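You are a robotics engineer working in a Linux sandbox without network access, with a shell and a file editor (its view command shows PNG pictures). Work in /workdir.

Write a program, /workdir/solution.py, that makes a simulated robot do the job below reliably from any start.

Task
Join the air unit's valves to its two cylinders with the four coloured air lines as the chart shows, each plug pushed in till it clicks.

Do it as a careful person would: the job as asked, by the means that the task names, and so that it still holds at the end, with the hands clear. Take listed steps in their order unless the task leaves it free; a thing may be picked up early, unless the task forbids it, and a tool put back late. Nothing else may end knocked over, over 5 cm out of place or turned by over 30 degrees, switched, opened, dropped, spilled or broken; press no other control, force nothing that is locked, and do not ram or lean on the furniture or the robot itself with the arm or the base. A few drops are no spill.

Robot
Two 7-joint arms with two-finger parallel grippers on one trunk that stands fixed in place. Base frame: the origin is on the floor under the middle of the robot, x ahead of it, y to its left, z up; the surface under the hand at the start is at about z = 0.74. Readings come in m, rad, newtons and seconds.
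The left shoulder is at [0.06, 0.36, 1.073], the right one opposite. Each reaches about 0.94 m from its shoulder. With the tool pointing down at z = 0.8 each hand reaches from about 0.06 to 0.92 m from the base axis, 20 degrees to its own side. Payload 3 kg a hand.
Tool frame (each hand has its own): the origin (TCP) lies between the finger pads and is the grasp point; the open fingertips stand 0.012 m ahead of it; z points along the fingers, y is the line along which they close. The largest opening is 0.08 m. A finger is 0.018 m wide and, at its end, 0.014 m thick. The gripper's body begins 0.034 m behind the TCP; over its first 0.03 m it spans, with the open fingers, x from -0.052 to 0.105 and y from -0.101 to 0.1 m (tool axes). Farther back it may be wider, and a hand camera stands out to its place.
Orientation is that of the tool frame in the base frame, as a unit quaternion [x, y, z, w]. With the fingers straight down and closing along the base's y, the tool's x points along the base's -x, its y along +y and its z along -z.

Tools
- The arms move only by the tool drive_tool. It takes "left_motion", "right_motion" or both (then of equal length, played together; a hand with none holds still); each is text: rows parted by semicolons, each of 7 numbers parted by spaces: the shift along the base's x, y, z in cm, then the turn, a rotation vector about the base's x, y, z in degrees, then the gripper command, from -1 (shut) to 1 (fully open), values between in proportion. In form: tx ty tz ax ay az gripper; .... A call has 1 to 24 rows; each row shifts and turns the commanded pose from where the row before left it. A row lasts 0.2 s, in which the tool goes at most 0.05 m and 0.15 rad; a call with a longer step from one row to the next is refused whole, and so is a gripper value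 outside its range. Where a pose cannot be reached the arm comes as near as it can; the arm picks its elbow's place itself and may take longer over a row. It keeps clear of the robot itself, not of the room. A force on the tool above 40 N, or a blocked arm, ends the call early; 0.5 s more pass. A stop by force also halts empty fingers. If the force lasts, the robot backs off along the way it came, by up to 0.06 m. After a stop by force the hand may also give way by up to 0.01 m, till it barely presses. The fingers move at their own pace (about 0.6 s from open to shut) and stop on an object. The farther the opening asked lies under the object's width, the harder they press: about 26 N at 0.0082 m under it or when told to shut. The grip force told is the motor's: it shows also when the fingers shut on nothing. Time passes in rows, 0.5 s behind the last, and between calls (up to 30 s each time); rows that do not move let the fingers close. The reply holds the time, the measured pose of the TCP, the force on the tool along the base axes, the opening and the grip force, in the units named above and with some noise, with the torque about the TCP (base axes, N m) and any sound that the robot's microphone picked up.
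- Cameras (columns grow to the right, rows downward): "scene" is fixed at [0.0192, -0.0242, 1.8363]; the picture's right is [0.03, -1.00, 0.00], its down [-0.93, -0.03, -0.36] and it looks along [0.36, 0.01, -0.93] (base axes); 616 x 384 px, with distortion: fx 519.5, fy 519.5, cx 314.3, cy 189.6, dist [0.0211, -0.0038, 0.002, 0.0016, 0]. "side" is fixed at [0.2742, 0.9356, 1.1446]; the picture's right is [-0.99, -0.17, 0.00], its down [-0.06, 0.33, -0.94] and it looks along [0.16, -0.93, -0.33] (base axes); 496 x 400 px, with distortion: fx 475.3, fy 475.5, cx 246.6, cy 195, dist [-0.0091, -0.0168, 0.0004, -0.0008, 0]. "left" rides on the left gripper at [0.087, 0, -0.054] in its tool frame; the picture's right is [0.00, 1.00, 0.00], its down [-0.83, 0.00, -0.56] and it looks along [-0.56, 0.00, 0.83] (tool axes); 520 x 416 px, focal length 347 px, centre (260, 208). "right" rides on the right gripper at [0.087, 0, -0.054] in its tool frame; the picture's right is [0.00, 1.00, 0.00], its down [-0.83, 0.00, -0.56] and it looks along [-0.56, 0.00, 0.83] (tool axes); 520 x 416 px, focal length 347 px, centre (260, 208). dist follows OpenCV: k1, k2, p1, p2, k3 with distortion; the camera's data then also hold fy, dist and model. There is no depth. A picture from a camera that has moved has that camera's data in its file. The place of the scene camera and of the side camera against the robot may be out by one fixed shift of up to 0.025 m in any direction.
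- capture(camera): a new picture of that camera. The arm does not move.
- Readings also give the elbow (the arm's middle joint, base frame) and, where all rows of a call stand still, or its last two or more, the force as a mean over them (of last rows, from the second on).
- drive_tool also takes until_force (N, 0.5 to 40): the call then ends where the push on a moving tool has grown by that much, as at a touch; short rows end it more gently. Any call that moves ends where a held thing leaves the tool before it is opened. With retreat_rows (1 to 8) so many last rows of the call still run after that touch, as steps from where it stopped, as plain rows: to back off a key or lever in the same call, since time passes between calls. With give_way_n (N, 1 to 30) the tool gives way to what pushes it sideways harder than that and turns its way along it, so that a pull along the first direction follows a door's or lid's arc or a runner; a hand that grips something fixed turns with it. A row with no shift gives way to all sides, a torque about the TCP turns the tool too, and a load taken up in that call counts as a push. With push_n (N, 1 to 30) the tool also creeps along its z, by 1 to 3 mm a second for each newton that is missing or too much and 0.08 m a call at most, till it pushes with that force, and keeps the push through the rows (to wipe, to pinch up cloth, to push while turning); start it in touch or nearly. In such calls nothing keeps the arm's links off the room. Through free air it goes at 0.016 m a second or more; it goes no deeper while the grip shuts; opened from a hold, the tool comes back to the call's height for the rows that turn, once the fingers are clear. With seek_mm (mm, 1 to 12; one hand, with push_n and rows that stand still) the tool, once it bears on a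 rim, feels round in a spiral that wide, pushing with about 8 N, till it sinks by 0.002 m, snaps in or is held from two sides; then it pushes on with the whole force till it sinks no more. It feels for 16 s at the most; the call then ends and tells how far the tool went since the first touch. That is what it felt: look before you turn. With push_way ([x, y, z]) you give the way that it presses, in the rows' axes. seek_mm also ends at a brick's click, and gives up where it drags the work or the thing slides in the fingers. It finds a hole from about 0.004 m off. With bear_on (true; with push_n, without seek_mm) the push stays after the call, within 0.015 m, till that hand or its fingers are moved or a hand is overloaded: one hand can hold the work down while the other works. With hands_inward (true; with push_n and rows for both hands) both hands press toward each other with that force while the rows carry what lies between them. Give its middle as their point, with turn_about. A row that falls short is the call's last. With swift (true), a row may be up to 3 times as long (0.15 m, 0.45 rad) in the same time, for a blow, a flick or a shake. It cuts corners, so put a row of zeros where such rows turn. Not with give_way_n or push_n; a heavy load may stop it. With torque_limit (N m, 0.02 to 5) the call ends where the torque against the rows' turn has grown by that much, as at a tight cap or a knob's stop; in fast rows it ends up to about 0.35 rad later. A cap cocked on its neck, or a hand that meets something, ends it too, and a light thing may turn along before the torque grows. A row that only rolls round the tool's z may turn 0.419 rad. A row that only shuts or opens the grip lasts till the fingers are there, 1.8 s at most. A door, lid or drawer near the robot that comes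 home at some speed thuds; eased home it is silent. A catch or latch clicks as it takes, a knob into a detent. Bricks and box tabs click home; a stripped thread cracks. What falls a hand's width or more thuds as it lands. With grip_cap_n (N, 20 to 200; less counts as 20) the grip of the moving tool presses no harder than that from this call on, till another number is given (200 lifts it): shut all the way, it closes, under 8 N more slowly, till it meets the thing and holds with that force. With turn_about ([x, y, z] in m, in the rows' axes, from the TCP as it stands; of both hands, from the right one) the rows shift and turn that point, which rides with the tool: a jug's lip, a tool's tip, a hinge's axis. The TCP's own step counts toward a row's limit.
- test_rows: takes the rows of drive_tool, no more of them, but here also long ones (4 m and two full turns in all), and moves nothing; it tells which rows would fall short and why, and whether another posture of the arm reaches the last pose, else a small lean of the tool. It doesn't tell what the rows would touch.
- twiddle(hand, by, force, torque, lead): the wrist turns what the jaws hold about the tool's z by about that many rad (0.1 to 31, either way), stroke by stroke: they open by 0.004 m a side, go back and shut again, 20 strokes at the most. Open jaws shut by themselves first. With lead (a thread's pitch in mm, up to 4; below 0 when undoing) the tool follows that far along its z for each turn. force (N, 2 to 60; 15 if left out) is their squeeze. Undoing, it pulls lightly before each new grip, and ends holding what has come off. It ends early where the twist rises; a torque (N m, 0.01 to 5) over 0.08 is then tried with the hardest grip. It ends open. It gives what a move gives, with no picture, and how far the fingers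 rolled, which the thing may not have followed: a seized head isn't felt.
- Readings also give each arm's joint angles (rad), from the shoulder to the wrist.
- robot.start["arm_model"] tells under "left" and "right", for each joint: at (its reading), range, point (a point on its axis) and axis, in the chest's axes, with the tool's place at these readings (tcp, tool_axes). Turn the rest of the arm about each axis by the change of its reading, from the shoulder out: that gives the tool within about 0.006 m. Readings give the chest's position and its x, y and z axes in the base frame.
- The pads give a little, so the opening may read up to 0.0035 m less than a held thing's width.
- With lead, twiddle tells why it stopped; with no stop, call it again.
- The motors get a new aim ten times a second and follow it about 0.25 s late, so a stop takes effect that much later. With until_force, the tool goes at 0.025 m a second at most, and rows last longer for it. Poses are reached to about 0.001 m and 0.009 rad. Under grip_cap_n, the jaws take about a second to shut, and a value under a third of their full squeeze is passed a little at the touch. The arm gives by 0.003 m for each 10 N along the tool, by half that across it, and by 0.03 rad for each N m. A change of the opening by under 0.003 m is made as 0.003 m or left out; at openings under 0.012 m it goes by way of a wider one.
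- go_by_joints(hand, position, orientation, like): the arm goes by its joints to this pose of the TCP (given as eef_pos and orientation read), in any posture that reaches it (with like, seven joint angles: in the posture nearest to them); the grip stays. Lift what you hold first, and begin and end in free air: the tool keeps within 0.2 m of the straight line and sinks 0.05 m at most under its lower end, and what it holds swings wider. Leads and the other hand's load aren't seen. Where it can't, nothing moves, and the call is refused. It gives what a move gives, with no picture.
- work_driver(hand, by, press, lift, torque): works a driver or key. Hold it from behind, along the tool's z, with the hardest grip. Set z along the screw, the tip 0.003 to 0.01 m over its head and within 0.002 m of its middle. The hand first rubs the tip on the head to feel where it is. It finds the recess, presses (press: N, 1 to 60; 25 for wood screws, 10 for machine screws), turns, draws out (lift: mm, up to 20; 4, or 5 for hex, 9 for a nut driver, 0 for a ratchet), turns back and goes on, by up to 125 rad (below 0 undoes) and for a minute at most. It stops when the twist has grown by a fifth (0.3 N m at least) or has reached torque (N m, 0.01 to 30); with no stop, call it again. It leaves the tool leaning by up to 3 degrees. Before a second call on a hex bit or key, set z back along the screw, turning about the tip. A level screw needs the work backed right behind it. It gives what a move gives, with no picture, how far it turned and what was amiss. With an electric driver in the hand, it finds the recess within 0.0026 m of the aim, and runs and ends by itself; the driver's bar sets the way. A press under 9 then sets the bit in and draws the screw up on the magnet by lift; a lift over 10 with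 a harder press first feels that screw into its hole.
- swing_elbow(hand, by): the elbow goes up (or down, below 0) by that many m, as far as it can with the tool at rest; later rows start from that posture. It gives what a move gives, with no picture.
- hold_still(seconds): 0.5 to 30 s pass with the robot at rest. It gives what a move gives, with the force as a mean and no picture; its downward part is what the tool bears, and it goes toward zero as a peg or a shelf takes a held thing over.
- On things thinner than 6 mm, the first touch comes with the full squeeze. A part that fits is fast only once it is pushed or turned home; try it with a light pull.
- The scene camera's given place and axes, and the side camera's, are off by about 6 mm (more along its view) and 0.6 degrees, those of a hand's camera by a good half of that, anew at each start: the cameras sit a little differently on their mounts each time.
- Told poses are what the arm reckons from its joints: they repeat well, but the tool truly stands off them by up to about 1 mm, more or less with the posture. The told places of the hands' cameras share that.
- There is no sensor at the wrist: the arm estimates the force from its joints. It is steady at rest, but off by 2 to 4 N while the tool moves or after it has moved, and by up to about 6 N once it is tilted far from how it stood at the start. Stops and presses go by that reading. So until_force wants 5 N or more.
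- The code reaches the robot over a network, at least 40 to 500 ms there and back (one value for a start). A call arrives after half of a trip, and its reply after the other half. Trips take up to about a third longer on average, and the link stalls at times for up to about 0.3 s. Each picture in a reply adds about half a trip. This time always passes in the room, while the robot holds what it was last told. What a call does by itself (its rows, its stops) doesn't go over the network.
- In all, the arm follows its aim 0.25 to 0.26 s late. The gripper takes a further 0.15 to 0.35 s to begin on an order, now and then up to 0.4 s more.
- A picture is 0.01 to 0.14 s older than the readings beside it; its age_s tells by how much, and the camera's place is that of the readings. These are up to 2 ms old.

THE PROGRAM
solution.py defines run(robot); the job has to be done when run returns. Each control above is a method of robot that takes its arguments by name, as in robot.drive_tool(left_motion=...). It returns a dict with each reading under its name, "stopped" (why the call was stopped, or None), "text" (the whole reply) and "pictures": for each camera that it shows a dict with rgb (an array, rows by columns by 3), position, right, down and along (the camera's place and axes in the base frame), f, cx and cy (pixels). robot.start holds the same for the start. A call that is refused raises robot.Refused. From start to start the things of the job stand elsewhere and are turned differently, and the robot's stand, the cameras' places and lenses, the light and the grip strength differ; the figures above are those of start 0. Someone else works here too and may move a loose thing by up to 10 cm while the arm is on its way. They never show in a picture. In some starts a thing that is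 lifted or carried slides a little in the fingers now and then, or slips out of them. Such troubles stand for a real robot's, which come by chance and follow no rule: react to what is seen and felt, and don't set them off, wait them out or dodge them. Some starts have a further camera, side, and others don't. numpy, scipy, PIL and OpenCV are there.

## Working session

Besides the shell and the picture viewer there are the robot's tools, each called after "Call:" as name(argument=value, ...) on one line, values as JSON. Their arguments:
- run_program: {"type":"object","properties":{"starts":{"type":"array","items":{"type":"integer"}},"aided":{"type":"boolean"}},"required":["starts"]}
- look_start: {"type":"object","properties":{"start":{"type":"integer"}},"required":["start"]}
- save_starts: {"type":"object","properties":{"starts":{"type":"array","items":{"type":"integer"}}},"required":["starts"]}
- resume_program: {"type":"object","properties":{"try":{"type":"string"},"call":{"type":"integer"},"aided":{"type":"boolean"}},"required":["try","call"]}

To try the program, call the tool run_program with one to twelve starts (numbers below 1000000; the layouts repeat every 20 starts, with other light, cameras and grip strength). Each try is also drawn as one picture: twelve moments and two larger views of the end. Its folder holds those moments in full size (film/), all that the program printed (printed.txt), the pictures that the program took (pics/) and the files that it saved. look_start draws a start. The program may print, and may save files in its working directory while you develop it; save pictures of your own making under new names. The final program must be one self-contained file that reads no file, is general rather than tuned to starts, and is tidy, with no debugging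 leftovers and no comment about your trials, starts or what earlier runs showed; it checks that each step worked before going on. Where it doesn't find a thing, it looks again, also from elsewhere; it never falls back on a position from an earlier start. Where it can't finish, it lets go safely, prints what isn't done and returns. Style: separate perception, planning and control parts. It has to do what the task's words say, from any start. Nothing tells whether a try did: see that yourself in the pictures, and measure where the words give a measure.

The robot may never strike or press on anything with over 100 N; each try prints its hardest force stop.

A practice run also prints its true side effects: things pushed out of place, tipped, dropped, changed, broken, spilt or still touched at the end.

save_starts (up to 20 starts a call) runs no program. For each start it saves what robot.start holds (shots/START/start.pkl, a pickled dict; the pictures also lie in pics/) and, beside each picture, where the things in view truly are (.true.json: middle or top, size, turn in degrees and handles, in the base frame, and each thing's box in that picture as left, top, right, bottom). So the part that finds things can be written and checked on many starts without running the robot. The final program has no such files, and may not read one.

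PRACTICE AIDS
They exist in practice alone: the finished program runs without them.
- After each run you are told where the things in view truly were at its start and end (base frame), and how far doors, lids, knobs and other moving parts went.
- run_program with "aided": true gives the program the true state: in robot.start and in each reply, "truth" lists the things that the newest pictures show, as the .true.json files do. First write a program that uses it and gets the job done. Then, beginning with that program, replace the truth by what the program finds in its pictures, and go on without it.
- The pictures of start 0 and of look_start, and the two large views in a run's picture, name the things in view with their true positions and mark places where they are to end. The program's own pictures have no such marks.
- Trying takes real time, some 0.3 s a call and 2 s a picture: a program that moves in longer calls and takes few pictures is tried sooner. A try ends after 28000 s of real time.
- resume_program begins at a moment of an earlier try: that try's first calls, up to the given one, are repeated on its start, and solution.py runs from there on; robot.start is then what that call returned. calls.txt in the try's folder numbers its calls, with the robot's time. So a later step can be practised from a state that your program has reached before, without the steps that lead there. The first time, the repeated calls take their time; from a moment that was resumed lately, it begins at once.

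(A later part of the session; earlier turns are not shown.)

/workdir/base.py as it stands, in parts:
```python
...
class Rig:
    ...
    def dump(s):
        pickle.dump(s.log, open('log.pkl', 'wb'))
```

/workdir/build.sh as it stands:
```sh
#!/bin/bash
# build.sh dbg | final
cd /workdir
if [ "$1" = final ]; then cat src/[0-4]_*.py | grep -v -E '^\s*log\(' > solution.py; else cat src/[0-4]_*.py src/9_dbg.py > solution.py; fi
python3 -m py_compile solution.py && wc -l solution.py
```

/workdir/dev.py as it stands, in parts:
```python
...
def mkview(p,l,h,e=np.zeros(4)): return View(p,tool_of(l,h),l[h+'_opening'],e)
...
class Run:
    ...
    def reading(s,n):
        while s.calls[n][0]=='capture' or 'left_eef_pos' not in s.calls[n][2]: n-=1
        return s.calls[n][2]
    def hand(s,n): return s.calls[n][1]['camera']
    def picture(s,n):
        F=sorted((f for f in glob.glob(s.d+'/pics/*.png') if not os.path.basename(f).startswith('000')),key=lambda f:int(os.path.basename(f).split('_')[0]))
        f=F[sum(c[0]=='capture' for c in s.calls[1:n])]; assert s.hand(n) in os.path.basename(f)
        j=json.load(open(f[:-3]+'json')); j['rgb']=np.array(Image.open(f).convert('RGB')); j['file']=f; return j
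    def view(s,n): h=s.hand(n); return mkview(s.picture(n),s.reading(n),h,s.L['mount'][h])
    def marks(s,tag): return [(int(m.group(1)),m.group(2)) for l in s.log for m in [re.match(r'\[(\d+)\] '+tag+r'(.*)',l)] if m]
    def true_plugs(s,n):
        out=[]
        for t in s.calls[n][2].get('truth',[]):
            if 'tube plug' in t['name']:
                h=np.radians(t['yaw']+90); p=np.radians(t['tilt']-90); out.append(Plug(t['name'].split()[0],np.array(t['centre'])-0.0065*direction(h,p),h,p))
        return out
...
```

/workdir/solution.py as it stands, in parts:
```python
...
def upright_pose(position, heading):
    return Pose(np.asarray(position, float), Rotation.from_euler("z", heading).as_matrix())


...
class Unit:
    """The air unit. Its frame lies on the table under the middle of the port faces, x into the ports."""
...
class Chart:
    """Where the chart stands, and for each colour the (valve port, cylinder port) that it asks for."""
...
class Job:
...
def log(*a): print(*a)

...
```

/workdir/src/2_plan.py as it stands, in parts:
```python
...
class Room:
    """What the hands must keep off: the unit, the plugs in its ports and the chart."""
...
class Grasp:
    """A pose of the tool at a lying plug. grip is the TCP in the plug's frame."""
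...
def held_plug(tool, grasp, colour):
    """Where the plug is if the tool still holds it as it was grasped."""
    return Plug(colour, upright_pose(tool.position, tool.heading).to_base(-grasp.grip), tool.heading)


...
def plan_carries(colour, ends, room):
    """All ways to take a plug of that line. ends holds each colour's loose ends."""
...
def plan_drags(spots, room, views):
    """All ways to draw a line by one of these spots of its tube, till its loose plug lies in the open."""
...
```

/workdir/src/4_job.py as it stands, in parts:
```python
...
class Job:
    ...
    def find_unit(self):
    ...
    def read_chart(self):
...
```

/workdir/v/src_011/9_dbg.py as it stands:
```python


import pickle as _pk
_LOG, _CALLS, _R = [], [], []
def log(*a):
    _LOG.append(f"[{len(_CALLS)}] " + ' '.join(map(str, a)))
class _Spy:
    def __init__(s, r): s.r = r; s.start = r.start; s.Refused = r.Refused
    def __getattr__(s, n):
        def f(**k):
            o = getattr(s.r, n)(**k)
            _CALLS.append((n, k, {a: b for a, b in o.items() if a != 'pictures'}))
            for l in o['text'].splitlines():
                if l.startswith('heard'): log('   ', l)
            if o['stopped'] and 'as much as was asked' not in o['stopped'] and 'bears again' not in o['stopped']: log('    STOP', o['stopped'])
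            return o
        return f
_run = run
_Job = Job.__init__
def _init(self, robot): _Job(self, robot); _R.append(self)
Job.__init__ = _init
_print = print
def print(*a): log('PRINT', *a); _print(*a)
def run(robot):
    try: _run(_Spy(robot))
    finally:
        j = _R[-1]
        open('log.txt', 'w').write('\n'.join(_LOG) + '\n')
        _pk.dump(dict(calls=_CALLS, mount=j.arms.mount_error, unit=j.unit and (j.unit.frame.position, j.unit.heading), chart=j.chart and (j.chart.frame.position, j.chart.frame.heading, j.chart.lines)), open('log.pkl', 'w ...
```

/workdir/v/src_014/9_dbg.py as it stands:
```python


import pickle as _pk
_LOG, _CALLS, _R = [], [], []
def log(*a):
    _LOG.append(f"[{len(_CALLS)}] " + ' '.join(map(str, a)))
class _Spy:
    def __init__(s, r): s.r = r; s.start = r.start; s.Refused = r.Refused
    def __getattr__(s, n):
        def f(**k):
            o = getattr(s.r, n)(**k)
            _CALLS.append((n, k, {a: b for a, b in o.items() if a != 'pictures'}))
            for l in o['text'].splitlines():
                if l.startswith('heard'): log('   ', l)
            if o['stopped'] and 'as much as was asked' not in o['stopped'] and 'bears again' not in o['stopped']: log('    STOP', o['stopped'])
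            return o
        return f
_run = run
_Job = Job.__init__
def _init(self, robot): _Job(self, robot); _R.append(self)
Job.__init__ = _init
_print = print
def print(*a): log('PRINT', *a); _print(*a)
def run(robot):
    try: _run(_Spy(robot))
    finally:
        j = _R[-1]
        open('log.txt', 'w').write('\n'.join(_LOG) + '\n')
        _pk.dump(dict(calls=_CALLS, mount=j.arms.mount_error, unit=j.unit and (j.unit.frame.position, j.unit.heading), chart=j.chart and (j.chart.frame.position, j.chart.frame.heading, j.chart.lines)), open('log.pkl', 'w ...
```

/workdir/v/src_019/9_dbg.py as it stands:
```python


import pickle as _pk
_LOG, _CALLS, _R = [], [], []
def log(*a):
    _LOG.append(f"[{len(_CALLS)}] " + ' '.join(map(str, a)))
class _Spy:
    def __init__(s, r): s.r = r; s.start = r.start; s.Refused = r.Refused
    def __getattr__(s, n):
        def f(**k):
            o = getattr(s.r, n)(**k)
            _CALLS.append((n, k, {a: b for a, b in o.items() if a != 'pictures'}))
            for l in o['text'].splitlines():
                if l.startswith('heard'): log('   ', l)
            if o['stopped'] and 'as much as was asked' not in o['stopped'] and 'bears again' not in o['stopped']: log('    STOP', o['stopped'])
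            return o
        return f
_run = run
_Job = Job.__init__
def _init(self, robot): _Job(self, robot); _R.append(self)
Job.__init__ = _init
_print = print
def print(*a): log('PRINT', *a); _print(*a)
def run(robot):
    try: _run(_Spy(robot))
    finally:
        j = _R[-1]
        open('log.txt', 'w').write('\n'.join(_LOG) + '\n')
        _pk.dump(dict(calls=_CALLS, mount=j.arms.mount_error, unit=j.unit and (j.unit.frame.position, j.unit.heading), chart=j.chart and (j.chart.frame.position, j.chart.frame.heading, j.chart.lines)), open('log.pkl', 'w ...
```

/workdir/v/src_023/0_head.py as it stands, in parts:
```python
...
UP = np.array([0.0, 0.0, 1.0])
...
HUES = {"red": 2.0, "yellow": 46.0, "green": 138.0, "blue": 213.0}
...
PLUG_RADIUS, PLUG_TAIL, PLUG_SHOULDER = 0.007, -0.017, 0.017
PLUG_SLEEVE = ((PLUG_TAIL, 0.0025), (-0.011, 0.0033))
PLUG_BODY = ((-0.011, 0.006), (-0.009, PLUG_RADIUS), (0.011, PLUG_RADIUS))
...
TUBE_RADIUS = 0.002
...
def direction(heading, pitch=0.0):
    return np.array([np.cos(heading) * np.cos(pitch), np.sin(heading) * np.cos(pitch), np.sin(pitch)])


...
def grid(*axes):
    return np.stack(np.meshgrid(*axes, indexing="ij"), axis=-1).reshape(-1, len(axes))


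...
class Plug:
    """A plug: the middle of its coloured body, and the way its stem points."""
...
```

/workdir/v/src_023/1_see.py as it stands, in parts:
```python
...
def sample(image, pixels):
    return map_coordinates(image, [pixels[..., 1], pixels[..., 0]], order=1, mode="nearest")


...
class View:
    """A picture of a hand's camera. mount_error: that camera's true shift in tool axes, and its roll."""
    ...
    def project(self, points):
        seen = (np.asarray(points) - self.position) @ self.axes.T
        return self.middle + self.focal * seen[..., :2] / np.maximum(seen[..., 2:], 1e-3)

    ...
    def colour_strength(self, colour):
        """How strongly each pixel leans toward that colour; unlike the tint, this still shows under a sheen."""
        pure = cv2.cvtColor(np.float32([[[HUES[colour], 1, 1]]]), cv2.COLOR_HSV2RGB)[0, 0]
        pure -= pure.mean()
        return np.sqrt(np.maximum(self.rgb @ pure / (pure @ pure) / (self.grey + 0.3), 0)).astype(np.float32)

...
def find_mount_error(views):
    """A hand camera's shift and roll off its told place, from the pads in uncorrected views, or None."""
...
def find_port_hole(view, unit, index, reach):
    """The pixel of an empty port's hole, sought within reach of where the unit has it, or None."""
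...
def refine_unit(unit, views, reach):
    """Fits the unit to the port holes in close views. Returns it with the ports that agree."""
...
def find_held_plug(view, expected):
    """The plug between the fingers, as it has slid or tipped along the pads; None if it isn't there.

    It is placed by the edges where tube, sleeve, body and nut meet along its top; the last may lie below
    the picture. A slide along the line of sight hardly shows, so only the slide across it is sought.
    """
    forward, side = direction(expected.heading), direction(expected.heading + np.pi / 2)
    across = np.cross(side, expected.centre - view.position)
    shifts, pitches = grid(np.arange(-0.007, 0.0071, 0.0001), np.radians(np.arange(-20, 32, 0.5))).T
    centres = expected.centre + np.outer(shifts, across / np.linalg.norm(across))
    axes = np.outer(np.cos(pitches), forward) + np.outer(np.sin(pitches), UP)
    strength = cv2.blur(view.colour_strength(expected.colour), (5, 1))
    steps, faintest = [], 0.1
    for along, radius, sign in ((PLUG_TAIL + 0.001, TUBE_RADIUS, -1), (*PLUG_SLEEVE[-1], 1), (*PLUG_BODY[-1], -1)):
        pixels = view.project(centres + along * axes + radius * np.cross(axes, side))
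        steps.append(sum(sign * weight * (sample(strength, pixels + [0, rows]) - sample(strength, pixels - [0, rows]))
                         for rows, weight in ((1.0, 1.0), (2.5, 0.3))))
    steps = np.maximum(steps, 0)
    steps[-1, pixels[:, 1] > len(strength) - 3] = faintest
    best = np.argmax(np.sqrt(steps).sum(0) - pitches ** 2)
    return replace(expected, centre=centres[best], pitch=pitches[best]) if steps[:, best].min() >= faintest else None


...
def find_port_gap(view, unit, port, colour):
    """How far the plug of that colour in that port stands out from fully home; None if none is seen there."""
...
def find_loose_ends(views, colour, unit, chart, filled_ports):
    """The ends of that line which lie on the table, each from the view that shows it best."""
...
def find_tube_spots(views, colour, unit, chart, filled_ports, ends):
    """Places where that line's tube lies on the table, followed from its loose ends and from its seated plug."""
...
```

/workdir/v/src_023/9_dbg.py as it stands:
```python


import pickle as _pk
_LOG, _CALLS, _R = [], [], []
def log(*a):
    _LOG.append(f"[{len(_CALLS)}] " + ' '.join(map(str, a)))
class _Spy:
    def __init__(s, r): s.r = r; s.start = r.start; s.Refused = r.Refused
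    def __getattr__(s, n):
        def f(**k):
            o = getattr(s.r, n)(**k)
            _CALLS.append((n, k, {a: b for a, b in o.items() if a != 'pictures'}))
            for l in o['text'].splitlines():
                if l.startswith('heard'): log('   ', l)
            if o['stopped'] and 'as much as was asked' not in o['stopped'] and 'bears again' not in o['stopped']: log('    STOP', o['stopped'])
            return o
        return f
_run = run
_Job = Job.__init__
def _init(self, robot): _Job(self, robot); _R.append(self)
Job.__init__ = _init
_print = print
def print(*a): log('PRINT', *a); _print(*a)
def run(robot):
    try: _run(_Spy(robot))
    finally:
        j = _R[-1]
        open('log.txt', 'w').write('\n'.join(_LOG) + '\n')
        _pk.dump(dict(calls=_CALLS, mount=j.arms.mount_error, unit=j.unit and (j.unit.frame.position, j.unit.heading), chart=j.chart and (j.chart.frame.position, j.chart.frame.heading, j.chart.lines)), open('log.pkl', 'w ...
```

View /workdir/v/m.png

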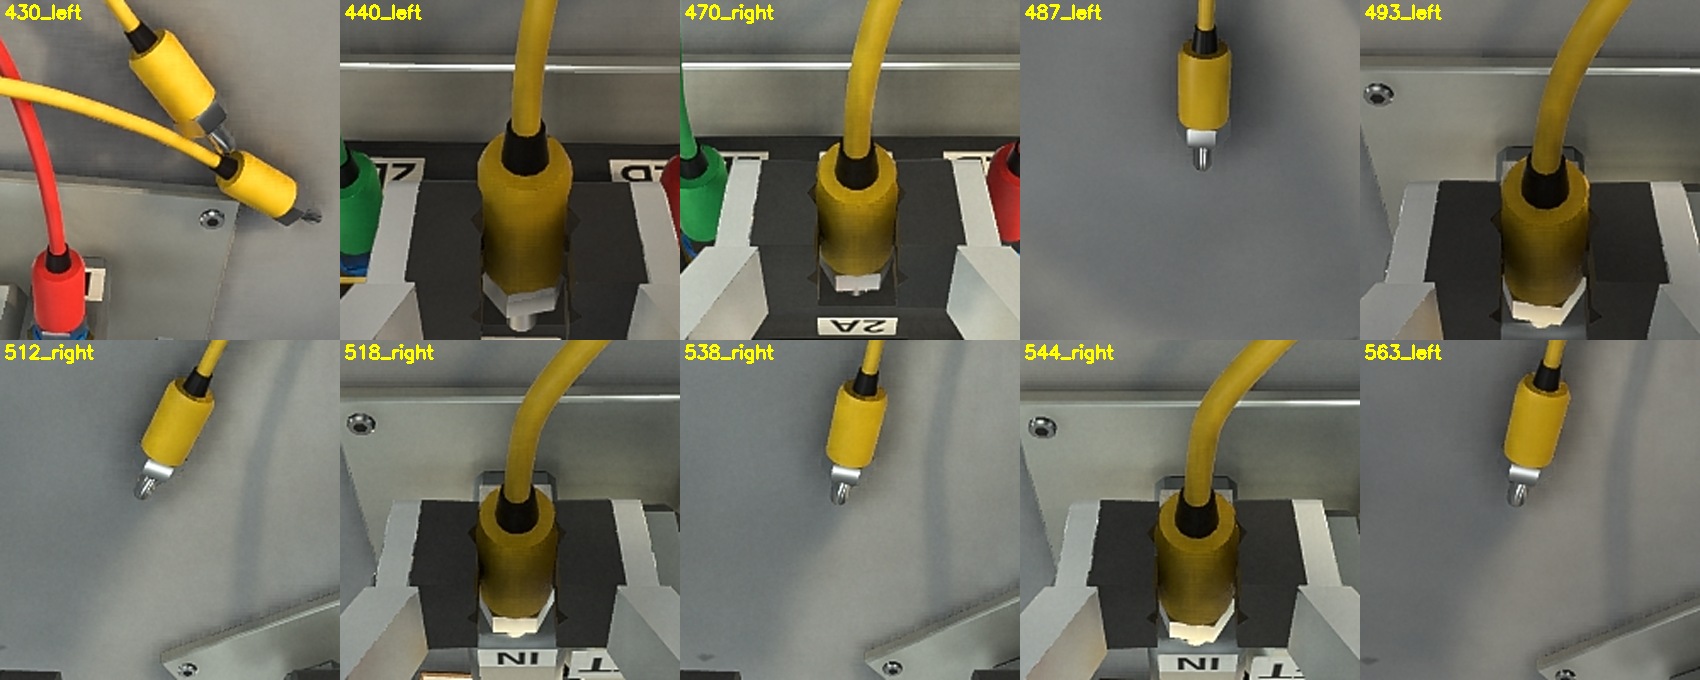

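```bash
cd /workdir && cat > mkres.py <<'E'
"""mkres.py RUNDIR 'ports' [rounds] : debug build that resumes with the state of an earlier run"""
import pickle,sys,glob
L=pickle.load(open(sys.argv[1]+'/log.pkl','rb'))
src=''.join(open(f).read() for f in sorted(glob.glob('/workdir/src/[0-49]_*.py')))
src+=f'''
def _init2(job, robot):
    _init(job, robot)
    job.arms.mount_error = {{h: np.array(v) for h, v in { {h:list(map(float,v)) for h,v in L['mount'].items()} !r}.items()}}
    job.unit = Unit(upright_pose({list(map(float,L['unit'][0]))}, {float(L['unit'][1])}))
    job.chart = Chart(upright_pose({list(map(float,L['chart'][0]))}, {float(L['chart'][1])}), { {c:tuple(map(int,v)) for c,v in L['chart'][2].items()} !r})
    job.filled_ports = set([{sys.argv[2]}])
    job.find_unit = job.measure_unit = job.read_chart = lambda: None
Job.__init__ = _init2
Job.MOST_ROUNDS = {sys.argv[3] if len(sys.argv)>3 else 40}
'''
open('/workdir/solution.py','w').write(src)
E
python3 mkres.py runs/023_start26 0,1,2,3,4,5,6 3; sed -n '420,445p' runs/024_start26/calls.txt | tr '\n' ';'
```

```text
420 950.1 s drive_tool;421 952.8 s drive_tool;422 955.0 s drive_tool;423 960.7 s drive_tool;424 966.3 s drive_tool;425 969.0 s drive_tool;426 971.7 s drive_tool;427 972.1 s capture;428 975.5 s drive_tool;429 976.0 s capture;430 976.5 s capture;431 980.9 s drive_tool;432 981.2 s capture;433 983.4 s drive_tool;434 985.2 s drive_tool;435 986.7 s drive_tool;436 988.7 s drive_tool;437 992.9 s drive_tool;438 993.2 s capture;439 995.7 s drive_tool;440 997.7 s drive_tool;441 1000.9 s drive_tool;442 1004.7 s drive_tool;443 1006.8 s drive_tool;444 1012.4 s drive_tool;445 1018.0 s drive_tool;
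```

Call:
resume_program(try="024_start26", call=427, aided=true)

```text
start 26: the program ran to its end; ended at 1041 s after 28 calls; force stops 0; side effects: none; picture: runs/025_start26/film.png
truly, at the start (base frame, m): blue air line middle [0.454, -0.204, 0.743]; blue tube plug middle [0.548, -0.229, 0.747], turned -118.0 degrees; blue tube plug middle [0.528, -0.268, 0.747], turned -118.0 degrees; red air line middle [0.515, 0.421, 0.743]; red tube plug middle [0.578, 0.495, 0.747], turned -53.0 degrees; red tube plug middle [0.605, 0.46, 0.747], turned -53.0 degrees; yellow air line middle [0.665, 0.351, 0.743]; yellow tube plug middle [0.763, 0.35, 0.747], turned -103.0 degrees; yellow tube plug middle [0.753, 0.307, 0.747], turned -103.0 degrees; green air line middle [0.622, -0.291, 0.743]; green tube plug middle [0.716, -0.267, 0.747], turned -89.0 degrees; green tube plug middle [0.717, -0.31, 0.747], turned -89.0 degrees; air line chart middle [0.876, -0.005, 0.875], turned -98.0 degrees
truly, at the end (base frame, m): blue air line middle [0.49, 0.13, 0.761]; blue tube plug middle [0.582, 0.168, 0.782], turned -90.0 degrees; blue tube plug middle [0.582, 0.097, 0.782], turned -90.0 degrees; red air line middle [0.502, 0.149, 0.763]; red tube plug middle [0.581, 0.236, 0.781], turned -91.0 degrees; red tube plug middle [0.581, 0.059, 0.782], turned -90.0 degrees; yellow air line middle [0.499, -0.061, 0.769]; yellow tube plug middle [0.581, -0.156, 0.782], turned 91.0 degrees; yellow tube plug middle [0.581, 0.021, 0.782], turned 90.0 degrees; green air line middle [0.49, -0.05, 0.761]; green tube plug middle [0.581, -0.017, 0.782], turned -90.0 degrees; green tube plug middle [0.581, -0.088, 0.782], turned -89.0 degrees
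All four lines are joined as the chart shows.
```

```bash
cd /workdir && cat runs/025_start26/log.txt | cut -c1-200; python3 - <<'E'
from dev import *
R=Run('runs/025_start26')
for n,t in R.marks('(?:held|grasp)'):
    print(n,t[:70]); 
    for k in (n-1,n,n+1,n+2,n+3):
        print('   ',k,R.calls[k][0],[(p.centre.round(4).tolist(),round(np.degrees(p.heading)),round(np.degrees(p.pitch),1)) for p in R.true_plugs(k) if p.colour=='yellow'])
E
```

```text
[3] ends {'yellow': [(-0.146, -0.188, -82)]}
[3] moves [('yellow', 'left', False, 7, 1.3), ('yellow', 'right', False, 7, 1.7), ('yellow', 'right', True, None, 9.7), ('yellow', 'left', False, None, 10.1)]
[5] grasp yellow moved [-0.   1.4] skew 0 lean 6 open 0.026 cost 0.0 clear 0.0151
[8] down False [ 1.  0. -1.]
[11] held (array([-0.7, -0. , -2.2]), 6.0)
[13] touch [-12.8  -0.1  -0.1] 0 True
[14] pushed 22 [-4.7 -0.2  2.5] 0
[15]     heard: snap
[15] pushed 30 [ 1.6 -0.1 -0.4] 1
[23] gap 6 [1.6]
[23] gap 7 [1.9]
[26] gap 0 [1.3]
[26] gap 1 [0.2]
[26] gap 2 [0.3]
[26] gap 3 [0.7]
[26] gap 4 [0.1]
[26] gap 5 [0.3]
[26] gap 6 [0.8]
[26] gap 7 [1.]
[28] PRINT All four lines are joined as the chart shows.
5  yellow moved [-0.   1.4] skew 0 lean 6 open 0.026 cost 0.0 clear 0.01
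    4 drive_tool [([0.449, -0.1604, 0.747], 99, np.float64(0.0)), ([0.5875, 0.021, 0.782], 180, np.float64(0.0))]
    5 capture [([0.449, -0.1604, 0.747], 99, np.float64(0.0)), ([0.5875, 0.021, 0.782], 180, np.float64(0.0))]
    6 drive_tool [([0.449, -0.1604, 0.747], 99, np.float64(0.0)), ([0.5875, 0.021, 0.782], 180, np.float64(0.0))]
    7 drive_tool [([0.449, -0.1604, 0.747], 99, np.float64(0.0)), ([0.5875, 0.021, 0.782], 180, np.float64(0.0))]
    8 drive_tool [([0.449, -0.1604, 0.747], 99, np.float64(0.0)), ([0.5875, 0.021, 0.782], 180, np.float64(0.0))]
11  (array([-0.7, -0. , -2.2]), 6.0)
    10 drive_tool [([0.5535, -0.156, 0.8081], 180, np.float64(-1.0)), ([0.5875, 0.021, 0.782], 180, np.float64(0.0))]
    11 capture [([0.5535, -0.156, 0.8091], 180, np.float64(-1.0)), ([0.5875, 0.021, 0.782], 180, np.float64(0.0))]
    12 drive_tool [([0.5635, -0.156, 0.7815], 180, np.float64(-4.0)), ([0.5875, 0.021, 0.782], 180, np.float64(0.0))]
    13 drive_tool [([0.5755, -0.157, 0.7805], 180, np.float64(-4.0)), ([0.5875, 0.021, 0.782], 180, np.float64(0.0))]
    14 drive_tool [([0.5835, -0.1569, 0.7835], 181, np.float64(-4.0)), ([0.5875, 0.021, 0.782], 180, np.float64(0.0))]
```

```bash
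cd /workdir && cat t26.py; echo ----; cat t27.py; ls runs | cut -c1-3 | uniq -c | tr '\n' ' '; ls runs/*/log.pkl | cut -c6-8 | uniq -c | tr '\n' ' '; nproc
```

```text
import sys; sys.path.insert(0,'/workdir')
from dev import *
def fit(view,expected,use):
    forward, side = direction(expected.heading), direction(expected.heading + np.pi / 2)
    across = np.cross(side, expected.centre - view.position)
    shifts, pitches = grid(np.arange(-0.007, 0.0071, 0.0001), np.radians(np.arange(-20, 32, 0.5))).T
    centres = expected.centre + np.outer(shifts, across / np.linalg.norm(across))
    axes = np.outer(np.cos(pitches), forward) + np.outer(np.sin(pitches), UP)
    strength = cv2.blur(view.colour_strength(expected.colour), (5, 1))
    steps = [];rows_=[]
    for along, radius, sign in ((PLUG_TAIL, TUBE_RADIUS, -1), (*PLUG_SLEEVE[-1], 1), (*PLUG_BODY[-1], -1)):
        pixels = view.project(centres + along * axes + radius * np.cross(axes, side)); rows_.append(pixels[:,1])
        steps.append(sum(sign * weight * (sample(strength, pixels + [0, rows]) - sample(strength, pixels - [0, rows]))
                         for rows, weight in ((1.0, 1.0), (2.5, 0.3))))
    steps = np.maximum(steps, 0)
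    b = np.sqrt(steps[:use]).sum(0).argmax()
    return shifts[b]*1000,np.degrees(pitches[b]),steps[:,b],rows_[2][b]
out=[]
for d in sorted(glob.glob('runs/019_*')+glob.glob('runs/021_*')):
    R=Run(d)
    for n,_ in R.marks('held'):
        v=R.view(n); m=max((k,t) for k,t in R.marks('grasp') if k<n)[1].split()
        colour=m[0]; skew=np.radians(float(m[m.index('skew')+1])); lean=np.radians(float(m[m.index('lean')+1]))
        ft=0.012*np.cos(lean)+0.009*abs(np.sin(lean)); grip=np.array([0.012*skew**2-0.002,0,ft+0.0022-PLUG_RADIUS])
        e=held_plug(v.tool,Grasp(None,lean,grip,0,0),colour)
        a=fit(v,e,3); b=fit(v,e,2)
        out.append((d[5:],n,colour,a[0],a[1],b[0],b[1],*a[2],a[3]))
pickle.dump(out,open('v/held.pkl','wb'))
A=np.array([o[3:] for o in out]); col=np.array([o[2] for o in out])
for c in HUES:
    s=A[col==c]; print(c,len(s),'dshift',np.percentile(s[:,2]-s[:,0],[5,50,95]).round(1),'dpitch',np.percentile(s[:,3]-s[:,1],[5,50,95]).round(1),'steps5%',np.percentile(s[:,4:7],5,axis=0).round(2),'med',np.median(s[:,4:7],axis=0).round(2),'pitch',np.percentile(s[:,1],[5,25,50,75,95]))
print(np.percentile(A[:,7],[0,5,50,90,95,99,100]).round())
for o in out:
    if abs(o[4])>6 or min(o[7:10])<0.15: print(o[:3],np.round(o[3:],2))
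----
import sys; sys.path.insert(0,'/workdir')
from dev import *
D=[]
for d in sorted(glob.glob('runs/019_*')+glob.glob('runs/021_*')):
    R=Run(d)
    for n,_ in R.marks('held'):
        v=R.view(n); m=max((k,t) for k,t in R.marks('grasp') if k<n)[1].split()
        colour=m[0]; skew=np.radians(float(m[m.index('skew')+1])); lean=np.radians(float(m[m.index('lean')+1]))
        ft=0.012*np.cos(lean)+0.009*abs(np.sin(lean)); grip=np.array([0.012*skew**2-0.002,0,ft+0.0022-PLUG_RADIUS])
        e=held_plug(v.tool,Grasp(None,lean,grip,0,0),colour)
        D.append((d[5:],n,v,e,cv2.blur(v.colour_strength(colour),(5,1))))
def fit(view,expected,strength,E,blind,prior):
    forward, side = direction(expected.heading), direction(expected.heading + np.pi / 2)
    across = np.cross(side, expected.centre - view.position)
    shifts, pitches = grid(np.arange(-0.007, 0.0071, 0.0001), np.radians(np.arange(-20, 32, 0.5))).T
    centres = expected.centre + np.outer(shifts, across / np.linalg.norm(across))
    axes = np.outer(np.cos(pitches), forward) + np.outer(np.sin(pitches), UP)
    steps = []
    for along, radius, sign in E:
        pixels = view.project(centres + along * axes + radius * np.cross(axes, side))
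        st=sum(sign * weight * (sample(strength, pixels + [0, rows]) - sample(strength, pixels - [0, rows])) for rows, weight in ((1.0, 1.0), (2.5, 0.3)))
        steps.append(st)
    if blind: steps[2]=steps[2]*0+0.11
    steps = np.maximum(steps, 0)
    b = (np.sqrt(steps).sum(0)-prior*pitches**2).argmax()
    return shifts[b]*1000,np.degrees(pitches[b])
base=np.array([fit(v,e,s,((PLUG_TAIL, TUBE_RADIUS, -1), (*PLUG_SLEEVE[-1], 1), (*PLUG_BODY[-1], -1)),0,0) for _,_,v,e,s in D])
print('base',np.percentile(base,[10,50,90],axis=0).round(1).T)
for al in (-0.017,-0.0166,-0.0163,-0.016):
  for prior in (0,0.5,1.0):
    E=((al, TUBE_RADIUS, -1), (*PLUG_SLEEVE[-1], 1), (*PLUG_BODY[-1], -1))
    a=np.array([fit(v,e,s,E,0,prior) for _,_,v,e,s in D]); b=np.array([fit(v,e,s,E,1,prior) for _,_,v,e,s in D])
    big=np.abs(base[:,1])>6
    print(al,prior,'3e-base',np.percentile(a-base,[5,50,95],axis=0).round(1).T.tolist(),'2e-3e',np.percentile(b-a,[5,50,95],axis=0).round(1).T.tolist(), 'big',np.abs(b-a)[big].mean(0).round(1))
      1 002       1 003       1 004       1 005       1 006      12 007       8 008       6 009       2 010       8 011       1 012       1 013      10 014       1 015       1 016       1 017       8 018      12 019       1 020      12 021      12 022      12 023       1 024       1 025       1 003       1 004       1 005       1 006      12 007       2 010       8 011      10 014      12 019      12 021      12 022      12 023       1 025 2
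```

```bash
cd /workdir && cat > t28.py <<'E'
import sys; sys.path.insert(0,'/workdir')
from dev import *
D=[]
for d in sorted(sum((glob.glob(f'runs/{k}_*') for k in ('011','014','019','021','022','023','025')),[])):
    try: R=Run(d)
    except Exception as e: print(d,e); continue
    for n,_ in R.marks('held'):
        try:
            if R.calls[n][0]!='capture': continue
            v=R.view(n); m=max((k,t) for k,t in R.marks('grasp') if k<n)[1].split()
            colour=m[0]; skew=np.radians(float(m[m.index('skew')+1])); lean=np.radians(float(m[m.index('lean')+1]))
        except Exception as e: continue
        ft=0.012*np.cos(lean)+0.009*abs(np.sin(lean)); grip=np.array([0.012*skew**2-0.002,0,ft+0.0022-PLUG_RADIUS])
        e=held_plug(v.tool,Grasp(None,lean,grip,0,0),colour)
        T=None
        for t in R.calls[n][2].get('truth',[]):
            if t['name']==colour+' tube plug' and np.linalg.norm(np.array(t['centre'])-e.centre)<0.025:
                p=np.radians(t['tilt']-90); T=Plug(colour,np.array(t['centre'])-0.0065*direction(e.heading,p),e.heading,p)
        v.rgb=v.rgb[280:].astype(np.float16).copy(); v.grey=v.hsv=v.clear=None; v._tints={}
        D.append((d[5:],n,v.__dict__,e.__dict__,T and T.__dict__))
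pickle.dump(D,open('v/held2.pkl','wb')); print(len(D),sum(x[4] is not None for x in D))
E
time python3 t28.py; ls -la v/held2.pkl
```

```text
594 386
-rw-r--r-- 1 agent agent 252435502 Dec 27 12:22 v/held2.pkl
real	0m15.294s
user	0m13.208s
sys	0m1.729s
```

```bash
cd /workdir && cat > t29.py <<'E'
import sys; sys.path.insert(0,'/workdir')
from dev import *
D=[]
for name,n,vd,e,T in pickle.load(open('v/held2.pkl','rb')):
    v=View.__new__(View); v.__dict__.update(vd); v.middle=v.middle-[0,280]; v.rgb=v.rgb.astype(np.float32); v.grey=v.rgb.mean(2)
    if v.opening<0.009: continue
    D.append((name,n,v,Plug(**e),T and Plug(**T)))
def chroma(v,colour,c=0.3):
    pure = cv2.cvtColor(np.float32([[[HUES[colour], 1, 1]]]), cv2.COLOR_HSV2RGB)[0, 0]; pure -= pure.mean()
    return np.maximum(v.rgb @ pure / (pure @ pure) / (v.grey + c), 0).astype(np.float32)
def fit(view,expected,S,prior=1.0,faint=0.1):
    forward, side = direction(expected.heading), direction(expected.heading + np.pi / 2)
    across = np.cross(side, expected.centre - view.position)
    shifts, pitches = grid(np.arange(-0.007, 0.0071, 0.0001), np.radians(np.arange(-20, 32, 0.5))).T
    centres = expected.centre + np.outer(shifts, across / np.linalg.norm(across))
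    axes = np.outer(np.cos(pitches), forward) + np.outer(np.sin(pitches), UP)
    steps=[]
    for strength,(along, radius, sign) in zip(S,((PLUG_TAIL + 0.001, TUBE_RADIUS, -1), (*PLUG_SLEEVE[-1], 1), (*PLUG_BODY[-1], -1))):
        strength=cv2.blur(strength,(5,1))
        pixels = view.project(centres + along * axes + radius * np.cross(axes, side))
        steps.append(sum(sign * weight * (sample(strength, pixels + [0, rows]) - sample(strength, pixels - [0, rows])) for rows, weight in ((1.0, 1.0), (2.5, 0.3))))
    steps = np.maximum(steps, 0)
    steps[-1, pixels[:, 1] > len(strength) - 3] = faint
    b = np.argmax(np.sqrt(steps).sum(0) - prior*pitches ** 2)
    return centres[b],np.degrees(pitches[b]),steps[:,b]
if __name__=='__main__':
  V={'now':lambda v,c:[np.sqrt(chroma(v,c))]*3,'lin':lambda v,c:[chroma(v,c)]*3,'p.75':lambda v,c:[chroma(v,c)**0.75]*3,
   'mix':lambda v,c:[np.sqrt(chroma(v,c))]*2+[chroma(v,c)]}
  res={}
  for k,f in V.items():
    out=[fit(v,e,f(v,e.colour)) for _,_,v,e,T in D]; res[k]=out
    for c in HUES:
        idx=[i for i,d in enumerate(D) if d[4] is not None and d[3].colour==c]
        err=np.array([out[i][1]-np.degrees(D[i][4].pitch) for i in idx]); dz=np.array([(out[i][0]-D[i][4].centre)[2]*1000 for i in idx])
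        st=np.array([o[2] for o,d in zip(out,D) if d[3].colour==c])
        print(k,c,len(idx),'pitch err',np.percentile(err,[0,2,10,50,90,98,100]).round(1),'n>4',(np.abs(err)>4).sum(),'dz',np.percentile(dz,[0,10,50,90,100]).round(1),'minstep',np.sort(st.min(1))[:5].round(2))
  pickle.dump(res,open('v/held3.pkl','wb'))
E
time python3 t29.py
```

```text
now red 97 pitch err [-3.5 -1.1 -0.5  0.5  1.2  3.   4. ] n>4 0 dz [-2.6 -1.5 -0.6  0.6  2.2] minstep [0.   0.29 0.31 0.33 0.33]
now yellow 90 pitch err [-5.  -2.2 -1.   0.   1.   7.7  9.5] n>4 4 dz [-2.4 -1.3 -0.5  0.4  1.7] minstep [0.01 0.1  0.1  0.12 0.19]
now green 100 pitch err [-3.5 -1.5 -1.   0.2  1.   2.5  2.5] n>4 0 dz [-3.2 -1.3 -0.5  0.4  2.1] minstep [0.12 0.21 0.23 0.24 0.26]
now blue 99 pitch err [-2.  -1.5 -0.5  0.5  1.   2.5  5.5] n>4 1 dz [-3.  -1.3 -0.5  0.2  1.6] minstep [0.27 0.3  0.3  0.32 0.32]
lin red 97 pitch err [-4.  -1.6 -1.   0.   1.   3.   3.5] n>4 0 dz [-2.6 -1.5 -0.6  0.5  2.1] minstep [0.   0.26 0.27 0.28 0.28]
lin yellow 90 pitch err [-4.5 -2.2 -1.   0.   0.6  2.5  3. ] n>4 1 dz [-2.5 -1.4 -0.6  0.3  1.7] minstep [0.   0.1  0.1  0.12 0.13]
lin green 100 pitch err [-3.5 -1.5 -1.   0.   0.6  2.   2.5] n>4 0 dz [-3.2 -1.4 -0.6  0.3  2. ] minstep [0.09 0.1  0.11 0.15 0.15]
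lin blue 99 pitch err [-2.5 -2.  -1.   0.   0.5  2.   4.5] n>4 1 dz [-3.2 -1.4 -0.6  0.1  1.5] minstep [0.18 0.2  0.22 0.23 0.23]
p.75 red 97 pitch err [-3.5 -1.6 -0.5  0.5  1.   3.   3.5] n>4 0 dz [-2.6 -1.5 -0.6  0.6  2.2] minstep [0.   0.29 0.31 0.33 0.33]
p.75 yellow 90 pitch err [-5.  -2.2 -1.   0.   1.   7.7  9.5] n>4 4 dz [-2.4 -1.4 -0.5  0.4  1.7] minstep [0.01 0.1  0.1  0.15 0.15]
p.75 green 100 pitch err [-3.5 -1.5 -1.   0.   1.   2.5  2.5] n>4 0 dz [-3.2 -1.3 -0.5  0.4  2. ] minstep [0.15 0.16 0.19 0.2  0.21]
p.75 blue 99 pitch err [-2.5 -2.  -1.   0.   1.   2.   5. ] n>4 1 dz [-3.1 -1.4 -0.6  0.1  1.5] minstep [0.22 0.26 0.27 0.28 0.3 ]
mix red 97 pitch err [-4.  -2.1 -1.   0.   1.   3.   3.5] n>4 0 dz [-2.6 -1.5 -0.6  0.5  2.1] minstep [0.   0.26 0.28 0.28 0.31]
mix yellow 90 pitch err [-4.5 -2.3 -1.   0.   0.5  2.5  3. ] n>4 1 dz [-2.5 -1.4 -0.6  0.3  1.6] minstep [0.   0.1  0.1  0.13 0.19]
mix green 100 pitch err [-3.5 -2.  -1.  -0.5  0.5  2.   2.5] n>4 0 dz [-3.2 -1.3 -0.6  0.3  2. ] minstep [0.12 0.17 0.18 0.19 0.21]
mix blue 99 pitch err [-2.5 -2.  -1.   0.   0.5  2.   4.5] n>4 1 dz [-3.2 -1.4 -0.6  0.1  1.5] minstep [0.26 0.29 0.29 0.29 0.3 ]
real	0m27.509s
user	0m23.794s
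sys	0m3.669s
```

```bash
cd /workdir && cat > t30.py <<'E'
from t29 import *
res=pickle.load(open('v/held3.pkl','rb'))
res['lin5']=[fit(v,e,[chroma(v,e.colour)]*3,0.8,0.05) for _,_,v,e,T in D]
for i,d in enumerate(D):
    p=[res[k][i][1] for k in ('now','mix','lin','lin5')]
    if max(p)-min(p)>2.1 or res['lin'][i][2].min()<0.13 or (d[4] and abs(p[3]-np.degrees(d[4].pitch))>3): print(d[0],d[1],d[3].colour,np.round(p,1),'true',d[4] and round(np.degrees(d[4].pitch),1),res['now'][i][2].round(2),res['lin5'][i][2].round(2))
E
python3 t30.py
```

```text
011_start26 159 yellow [7.5 0.  0.  0. ] true 0.0 [0.44 0.49 0.36] [0.43 0.28 0.34]
014_start69 83 green [ 0.  -0.5 -0.5 -0.5] true 0.0 [0.23 0.4  0.41] [0.11 0.29 0.19]
014_start69 179 yellow [10.5  0.5  0.5  0.5] true 1.0 [0.39 0.5  0.3 ] [0.25 0.38 0.3 ]
014_start74 190 red [1.  0.5 0.5 0.5] true -3.0 [0.39 0.41 0.31] [0.41 0.5  0.28]
019_start111 219 red [-0.5 -1.  -1.  -1. ] true 3.0 [0.41 0.37 0.42] [0.37 0.36 0.42]
019_start117 184 red [7.5 7.5 7.5 7.5] true 4.0 [0.4  0.48 0.46] [0.36 0.45 0.47]
019_start119 181 yellow [8.5 0.5 0.  0. ] true 0.0 [0.42 0.49 0.29] [0.24 0.36 0.3 ]
021_start205 185 yellow [-1. -1. -1. -1.] true None [0.39 0.37 0.1 ] [0.47 0.52 0.05]
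021_start205 464 yellow [0.5 0.5 2.5 2.5] true None [0.37 0.38 0.1 ] [0.45 0.5  0.05]
022_start238 47 green [5.5 4.5 4.5 4.5] true None [0.27 0.37 0.5 ] [0.1  0.3  0.26]
022_start238 247 yellow [9.5 1.  1.  1. ] true None [0.47 0.5  0.27] [0.29 0.28 0.34]
022_start238 273 yellow [9.5 0.  0.  0. ] true None [0.42 0.54 0.2 ] [0.13 0.49 0.34]
022_start238 299 yellow [3.  2.5 2.5 2.5] true None [0.23 0.51 0.39] [0.12 0.46 0.37]
023_start20 25 green [3.5 3.  3.  3. ] true 3.0 [0.21 0.43 0.5 ] [0.09 0.28 0.25]
023_start23 119 yellow [6.5 6.  6.  6. ] true 3.0 [0.24 0.35 0.38] [0.19 0.32 0.36]
023_start23 250 blue [4.5 3.5 3.5 3.5] true -1.0 [0.39 0.41 0.56] [0.37 0.39 0.32]
023_start26 118 green [22.5 22.5 22.5 22.5] true 26.0 [0.6  0.58 0.44] [0.41 0.42 0.33]
023_start27 271 red [25.  24.  24.5 24.5] true 26.0 [0.   0.53 0.44] [0.   0.47 0.35]
025_start26 11 yellow [-6.  -5.5 -5.5 -5.5] true -1.0 [0.02 0.01 0.04] [0.01 0.   0.  ]
```

```bash
cd /workdir && python3 - <<'E'
p='src/1_see.py'; s=open(p).read()
s=s.replace("return np.sqrt(np.maximum(self.rgb @ pure / (pure @ pure) / (self.grey + 0.3), 0)).astype(np.float32)","return np.maximum(self.rgb @ pure / (pure @ pure) / (self.grey + 0.3), 0).astype(np.float32)")
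s=s.replace("steps, faintest = [], 0.1","steps, faintest = [], 0.04")
open(p,'w').write(s)
E
grep -n "colour_strength" src/*.py; cat > t31.py <<'E'
from t29 import *
none=0;err=[]
for name,n,v,e,T in D:
    f=find_held_plug(v,e)
    if f is None: print('none',name,n); continue
    if T: err.append(np.degrees(f.pitch-T.pitch))
    if not -14<np.degrees(f.pitch)<7: print(name,n,e.colour,round(np.degrees(f.pitch),1),T and round(np.degrees(T.pitch),1))
print(np.percentile(err,[0,1,5,50,95,99,100]).round(1))
E
python3 t31.py
```

```text
src/1_see.py:69:    def colour_strength(self, colour):
src/1_see.py:399:    strength = cv2.blur(view.colour_strength(expected.colour), (5, 1))
011_start0 23 green 7.0 7.0
011_start12 47 green 31.5 29.0
011_start12 71 green 19.0 17.0
011_start18 117 red 18.5 20.0
011_start24 84 yellow 26.5 24.0
014_start5 25 green 7.0 7.0
014_start75 164 red 19.5 21.0
019_start100 100 blue 8.0 9.0
019_start100 202 red 7.0 8.0
019_start108 199 yellow 12.5 13.0
019_start117 184 red 7.5 4.0
021_start207 199 yellow 10.5 None
021_start216 25 green 11.5 None
021_start217 95 blue 10.5 None
022_start220 159 yellow 17.5 None
022_start226 191 yellow 9.0 None
022_start254 74 green 12.5 None
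023_start20 120 blue 10.0 7.0
023_start22 190 green 7.5 5.0
023_start23 126 yellow 8.5 6.0
023_start23 198 blue 13.0 11.0
023_start26 118 green 22.5 26.0
023_start27 184 blue 9.0 8.0
none 023_start27 271
023_start31 271 red 9.0 10.0
none 025_start26 11
[-4.  -2.6 -1.5  0.   1.5  3.   4.5]
```

```bash
cd /workdir && cat > t32.py <<'E'
from dev import *
import warnings, traceback
warnings.simplefilter('error')
R=Run('runs/022_start220'); rng=np.random.default_rng(0)
caps=[n for n in range(1,len(R.calls)) if R.calls[n][0]=='capture']
def T(name,f):
    try: return f()
    except Exception as e: print('CRASH',name,repr(e)); traceback.print_exc(limit=-2)
for k in range(24):
    n=int(rng.choice(caps)); h=R.hand(n); p=R.picture(n); kind=k%6
    if kind==0: p['rgb']=np.zeros_like(p['rgb'])
    if kind==1: p['rgb']=np.full_like(p['rgb'],255)
    if kind==2: p['rgb']=rng.integers(0,255,p['rgb'].shape).astype(np.uint8)
    if kind==3: p['rgb']=np.full_like(p['rgb'],120)
    if kind==4: p['rgb']=R.picture(int(rng.choice(caps)))['rgb']
    if kind==5: p['rgb']=cv2.resize(rng.integers(0,255,(26,32,3)).astype(np.uint8),(520,416),interpolation=cv2.INTER_NEAREST)
    import time; t0=time.time()
    v=mkview(p,R.reading(n),h)
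    T('mount',lambda:find_mount_error([v,v]))
    if kind not in (2,5) or k<6: T('unit',lambda:find_unit([v,v]))
    T('refine',lambda:refine_unit(R.unit,[v],0.012)); 
    if kind!=5 or k<6: T('chart',lambda:read_chart(v,0.74))
    filled={2,3}
    ends=T('ends',lambda:{c:find_loose_ends([v],c,R.unit,R.chart,filled) for c in HUES}); room=Room(R.unit,R.chart,filled)
    for c in HUES:
        T('carries',lambda:plan_carries(c,ends,room))
        sp=T('spots',lambda:find_tube_spots([v],c,R.unit,R.chart,filled,ends[c]))
        T('drags',lambda:plan_drags(sp[:3],room,[v]))
        T('held',lambda:find_held_plug(v,Plug(c,v.tool.position,v.tool.heading)))
    for port in range(8):
        T('gap',lambda:find_port_gap(v,R.unit,port,'red')); T('hole',lambda:find_port_hole(v,R.unit,port,0.002))
    print(k,kind,n,round(time.time()-t0,1),flush=True)
E
timeout 550 python3 t32.py 2>&1 | tail -60
```

```text
ResourceWarning: unclosed file <_io.TextIOWrapper name='runs/022_start220/pics/309_right.json' mode='r' encoding='UTF-8'>
15 3 264 0.7
Exception ignored in: <_io.FileIO name='runs/022_start220/pics/212_right.json' mode='rb' closefd=True>
Traceback (most recent call last):
  File "/workdir/dev.py", line 25, in picture
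    j=json.load(open(f[:-3]+'json')); j['rgb']=np.array(Image.open(f).convert('RGB')); j['file']=f; return j
ResourceWarning: unclosed file <_io.TextIOWrapper name='runs/022_start220/pics/212_right.json' mode='r' encoding='UTF-8'>
Exception ignored in: <_io.FileIO name='runs/022_start220/pics/194_left.json' mode='rb' closefd=True>
Traceback (most recent call last):
  File "/workdir/dev.py", line 25, in picture
    j=json.load(open(f[:-3]+'json')); j['rgb']=np.array(Image.open(f).convert('RGB')); j['file']=f; return j
ResourceWarning: unclosed file <_io.TextIOWrapper name='runs/022_start220/pics/194_left.json' mode='r' encoding='UTF-8'>
16 4 175 3.3
Exception ignored in: <_io.FileIO name='runs/022_start220/pics/170_left.json' mode='rb' closefd=True>
Traceback (most recent call last):
  File "/workdir/dev.py", line 25, in picture
    j=json.load(open(f[:-3]+'json')); j['rgb']=np.array(Image.open(f).convert('RGB')); j['file']=f; return j
ResourceWarning: unclosed file <_io.TextIOWrapper name='runs/022_start220/pics/170_left.json' mode='r' encoding='UTF-8'>
17 5 137 6.8
Exception ignored in: <_io.FileIO name='runs/022_start220/pics/327_right.json' mode='rb' closefd=True>
Traceback (most recent call last):
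  File "/workdir/dev.py", line 25, in picture
    j=json.load(open(f[:-3]+'json')); j['rgb']=np.array(Image.open(f).convert('RGB')); j['file']=f; return j
ResourceWarning: unclosed file <_io.TextIOWrapper name='runs/022_start220/pics/327_right.json' mode='r' encoding='UTF-8'>
18 0 281 0.8
Exception ignored in: <_io.FileIO name='runs/022_start220/pics/170_left.json' mode='rb' closefd=True>
Traceback (most recent call last):
  File "/workdir/dev.py", line 25, in picture
    j=json.load(open(f[:-3]+'json')); j['rgb']=np.array(Image.open(f).convert('RGB')); j['file']=f; return j
ResourceWarning: unclosed file <_io.TextIOWrapper name='runs/022_start220/pics/170_left.json' mode='r' encoding='UTF-8'>
19 1 137 0.8
Exception ignored in: <_io.FileIO name='runs/022_start220/pics/097_right.json' mode='rb' closefd=True>
Traceback (most recent call last):
  File "/workdir/dev.py", line 25, in picture
    j=json.load(open(f[:-3]+'json')); j['rgb']=np.array(Image.open(f).convert('RGB')); j['file']=f; return j
ResourceWarning: unclosed file <_io.TextIOWrapper name='runs/022_start220/pics/097_right.json' mode='r' encoding='UTF-8'>
20 2 75 0.8
Exception ignored in: <_io.FileIO name='runs/022_start220/pics/079_left.json' mode='rb' closefd=True>
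Traceback (most recent call last):
  File "/workdir/dev.py", line 25, in picture
    j=json.load(open(f[:-3]+'json')); j['rgb']=np.array(Image.open(f).convert('RGB')); j['file']=f; return j
ResourceWarning: unclosed file <_io.TextIOWrapper name='runs/022_start220/pics/079_left.json' mode='r' encoding='UTF-8'>
21 3 60 0.8
Exception ignored in: <_io.FileIO name='runs/022_start220/pics/140_left.json' mode='rb' closefd=True>
Traceback (most recent call last):
  File "/workdir/dev.py", line 25, in picture
    j=json.load(open(f[:-3]+'json')); j['rgb']=np.array(Image.open(f).convert('RGB')); j['file']=f; return j
ResourceWarning: unclosed file <_io.TextIOWrapper name='runs/022_start220/pics/140_left.json' mode='r' encoding='UTF-8'>
Exception ignored in: <_io.FileIO name='runs/022_start220/pics/257_left.json' mode='rb' closefd=True>
Traceback (most recent call last):
  File "/workdir/dev.py", line 25, in picture
    j=json.load(open(f[:-3]+'json')); j['rgb']=np.array(Image.open(f).convert('RGB')); j['file']=f; return j
ResourceWarning: unclosed file <_io.TextIOWrapper name='runs/022_start220/pics/257_left.json' mode='r' encoding='UTF-8'>
22 4 111 2.2
Exception ignored in: <_io.FileIO name='runs/022_start220/pics/181_right.json' mode='rb' closefd=True>
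Traceback (most recent call last):
  File "/workdir/dev.py", line 25, in picture
    j=json.load(open(f[:-3]+'json')); j['rgb']=np.array(Image.open(f).convert('RGB')); j['file']=f; return j
ResourceWarning: unclosed file <_io.TextIOWrapper name='runs/022_start220/pics/181_right.json' mode='r' encoding='UTF-8'>
23 5 147 8.9
```

```bash
cd /workdir && sed -i "s/warnings.simplefilter('error')/warnings.simplefilter('error', RuntimeWarning)/" t32.py && timeout 550 python3 t32.py 2>&1 | grep -v '^[0-9]* [0-9] [0-9]* [0-9.]*$' | tail -30; echo done
```

```text
done
```

```bash
cd /workdir && ./build.sh final && awk 'length>120{print FILENAME": "FNR": "length": "$0}' solution.py; python3 -m pyflakes solution.py 2>&1 | head; python3 -m pycodestyle --max-line-length=120 solution.py 2>&1 | head -20; python3 - <<'E'
import ast,re,collections
s=open('/workdir/solution.py').read(); t=ast.parse(s)
names=collections.Counter(re.findall(r'[A-Za-z_][A-Za-z_0-9]*',s))
defs=set()
for n in ast.walk(t):
    if isinstance(n,(ast.FunctionDef,ast.ClassDef)): defs.add(n.name)
    if isinstance(n,ast.Name) and isinstance(n.ctx,ast.Store): defs.add(n.id)
    if isinstance(n,ast.Attribute) and isinstance(n.ctx,ast.Store): defs.add(n.attr)
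    if isinstance(n,ast.alias): defs.add(n.asname or n.name)
print('once:',[d for d in defs if names[d]<2])
for f in ast.walk(t):
    if isinstance(f,ast.FunctionDef):
        st={n.id for n in ast.walk(f) if isinstance(n,ast.Name) and isinstance(n.ctx,ast.Store)}|{a.arg for a in f.args.args}
        ld={n.id for n in ast.walk(f) if isinstance(n,ast.Name) and isinstance(n.ctx,ast.Load)}
        u=st-ld-{'_','self'}
        if u: print(f.name,u)
        if f.end_lineno-f.lineno>32: print('long',f.name,f.end_lineno-f.lineno)
print([ (i+1) for i,m in enumerate(s.split('\n')) if m.startswith('# ====')])
print(re.findall(r'\n{4,}',s).__len__())
E
grep -n -B3 '^# =====' solution.py | head -60
```

```text
1455 solution.py
solution.py: 448: 121:         pixels = self.corner + grid(*[np.arange(self.size)] * 2).reshape(self.size, self.size, 2)[..., ::-1] / self.scale
solution.py: 1129: 121:     LINE_LOOKOUTS = ((-0.14, 0.28, 0.39, -4), (-0.14, 0.46, 0.36, -14), (-0.08, 0.17, 0.33, -16), (0.02, 0.42, 0.36, -6))
solution.py: 1212: 122:         self.travel({hand: self.room.spot(x, y * SIDES[hand], height, lean=np.radians(lean)) for hand in HANDS}, settle=1)
solution.py: 1322: 121:                 if np.linalg.norm(seen.centre - plug.centre) < 0.015 and abs(wrapped(seen.heading - plug.heading)) < 0.5]
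solution.py: 1349: 121:             self.travel({hand: self.room.spot(-0.055, PORT_OFFSETS[port], 0.075, lean=grasp.lean)}, speed=0.12, settle=1)
python3.13: No module named pyflakes
python3.13: No module named pycodestyle
once: ['run']
long find_mount_error 33
[151, 153, 662, 664, 999, 1001, 1121, 1123]
0
148-    view: "View"
149-
150-
151:# ======================================================================================
152-# Perception
153:# ======================================================================================
--
659-    return spots
660-
661-
662:# ======================================================================================
663-# Planning
664:# ======================================================================================
--
996-    return [drag for drag in drags if drag.cost < np.inf]
997-
998-
999:# ======================================================================================
1000-# Control
1001:# ======================================================================================
--
1118-                     like=list(self.robot.start[f"{hand}_joint angles"]))
1119-
1120-
1121:# ======================================================================================
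1122-# The job
1123:# ======================================================================================
```

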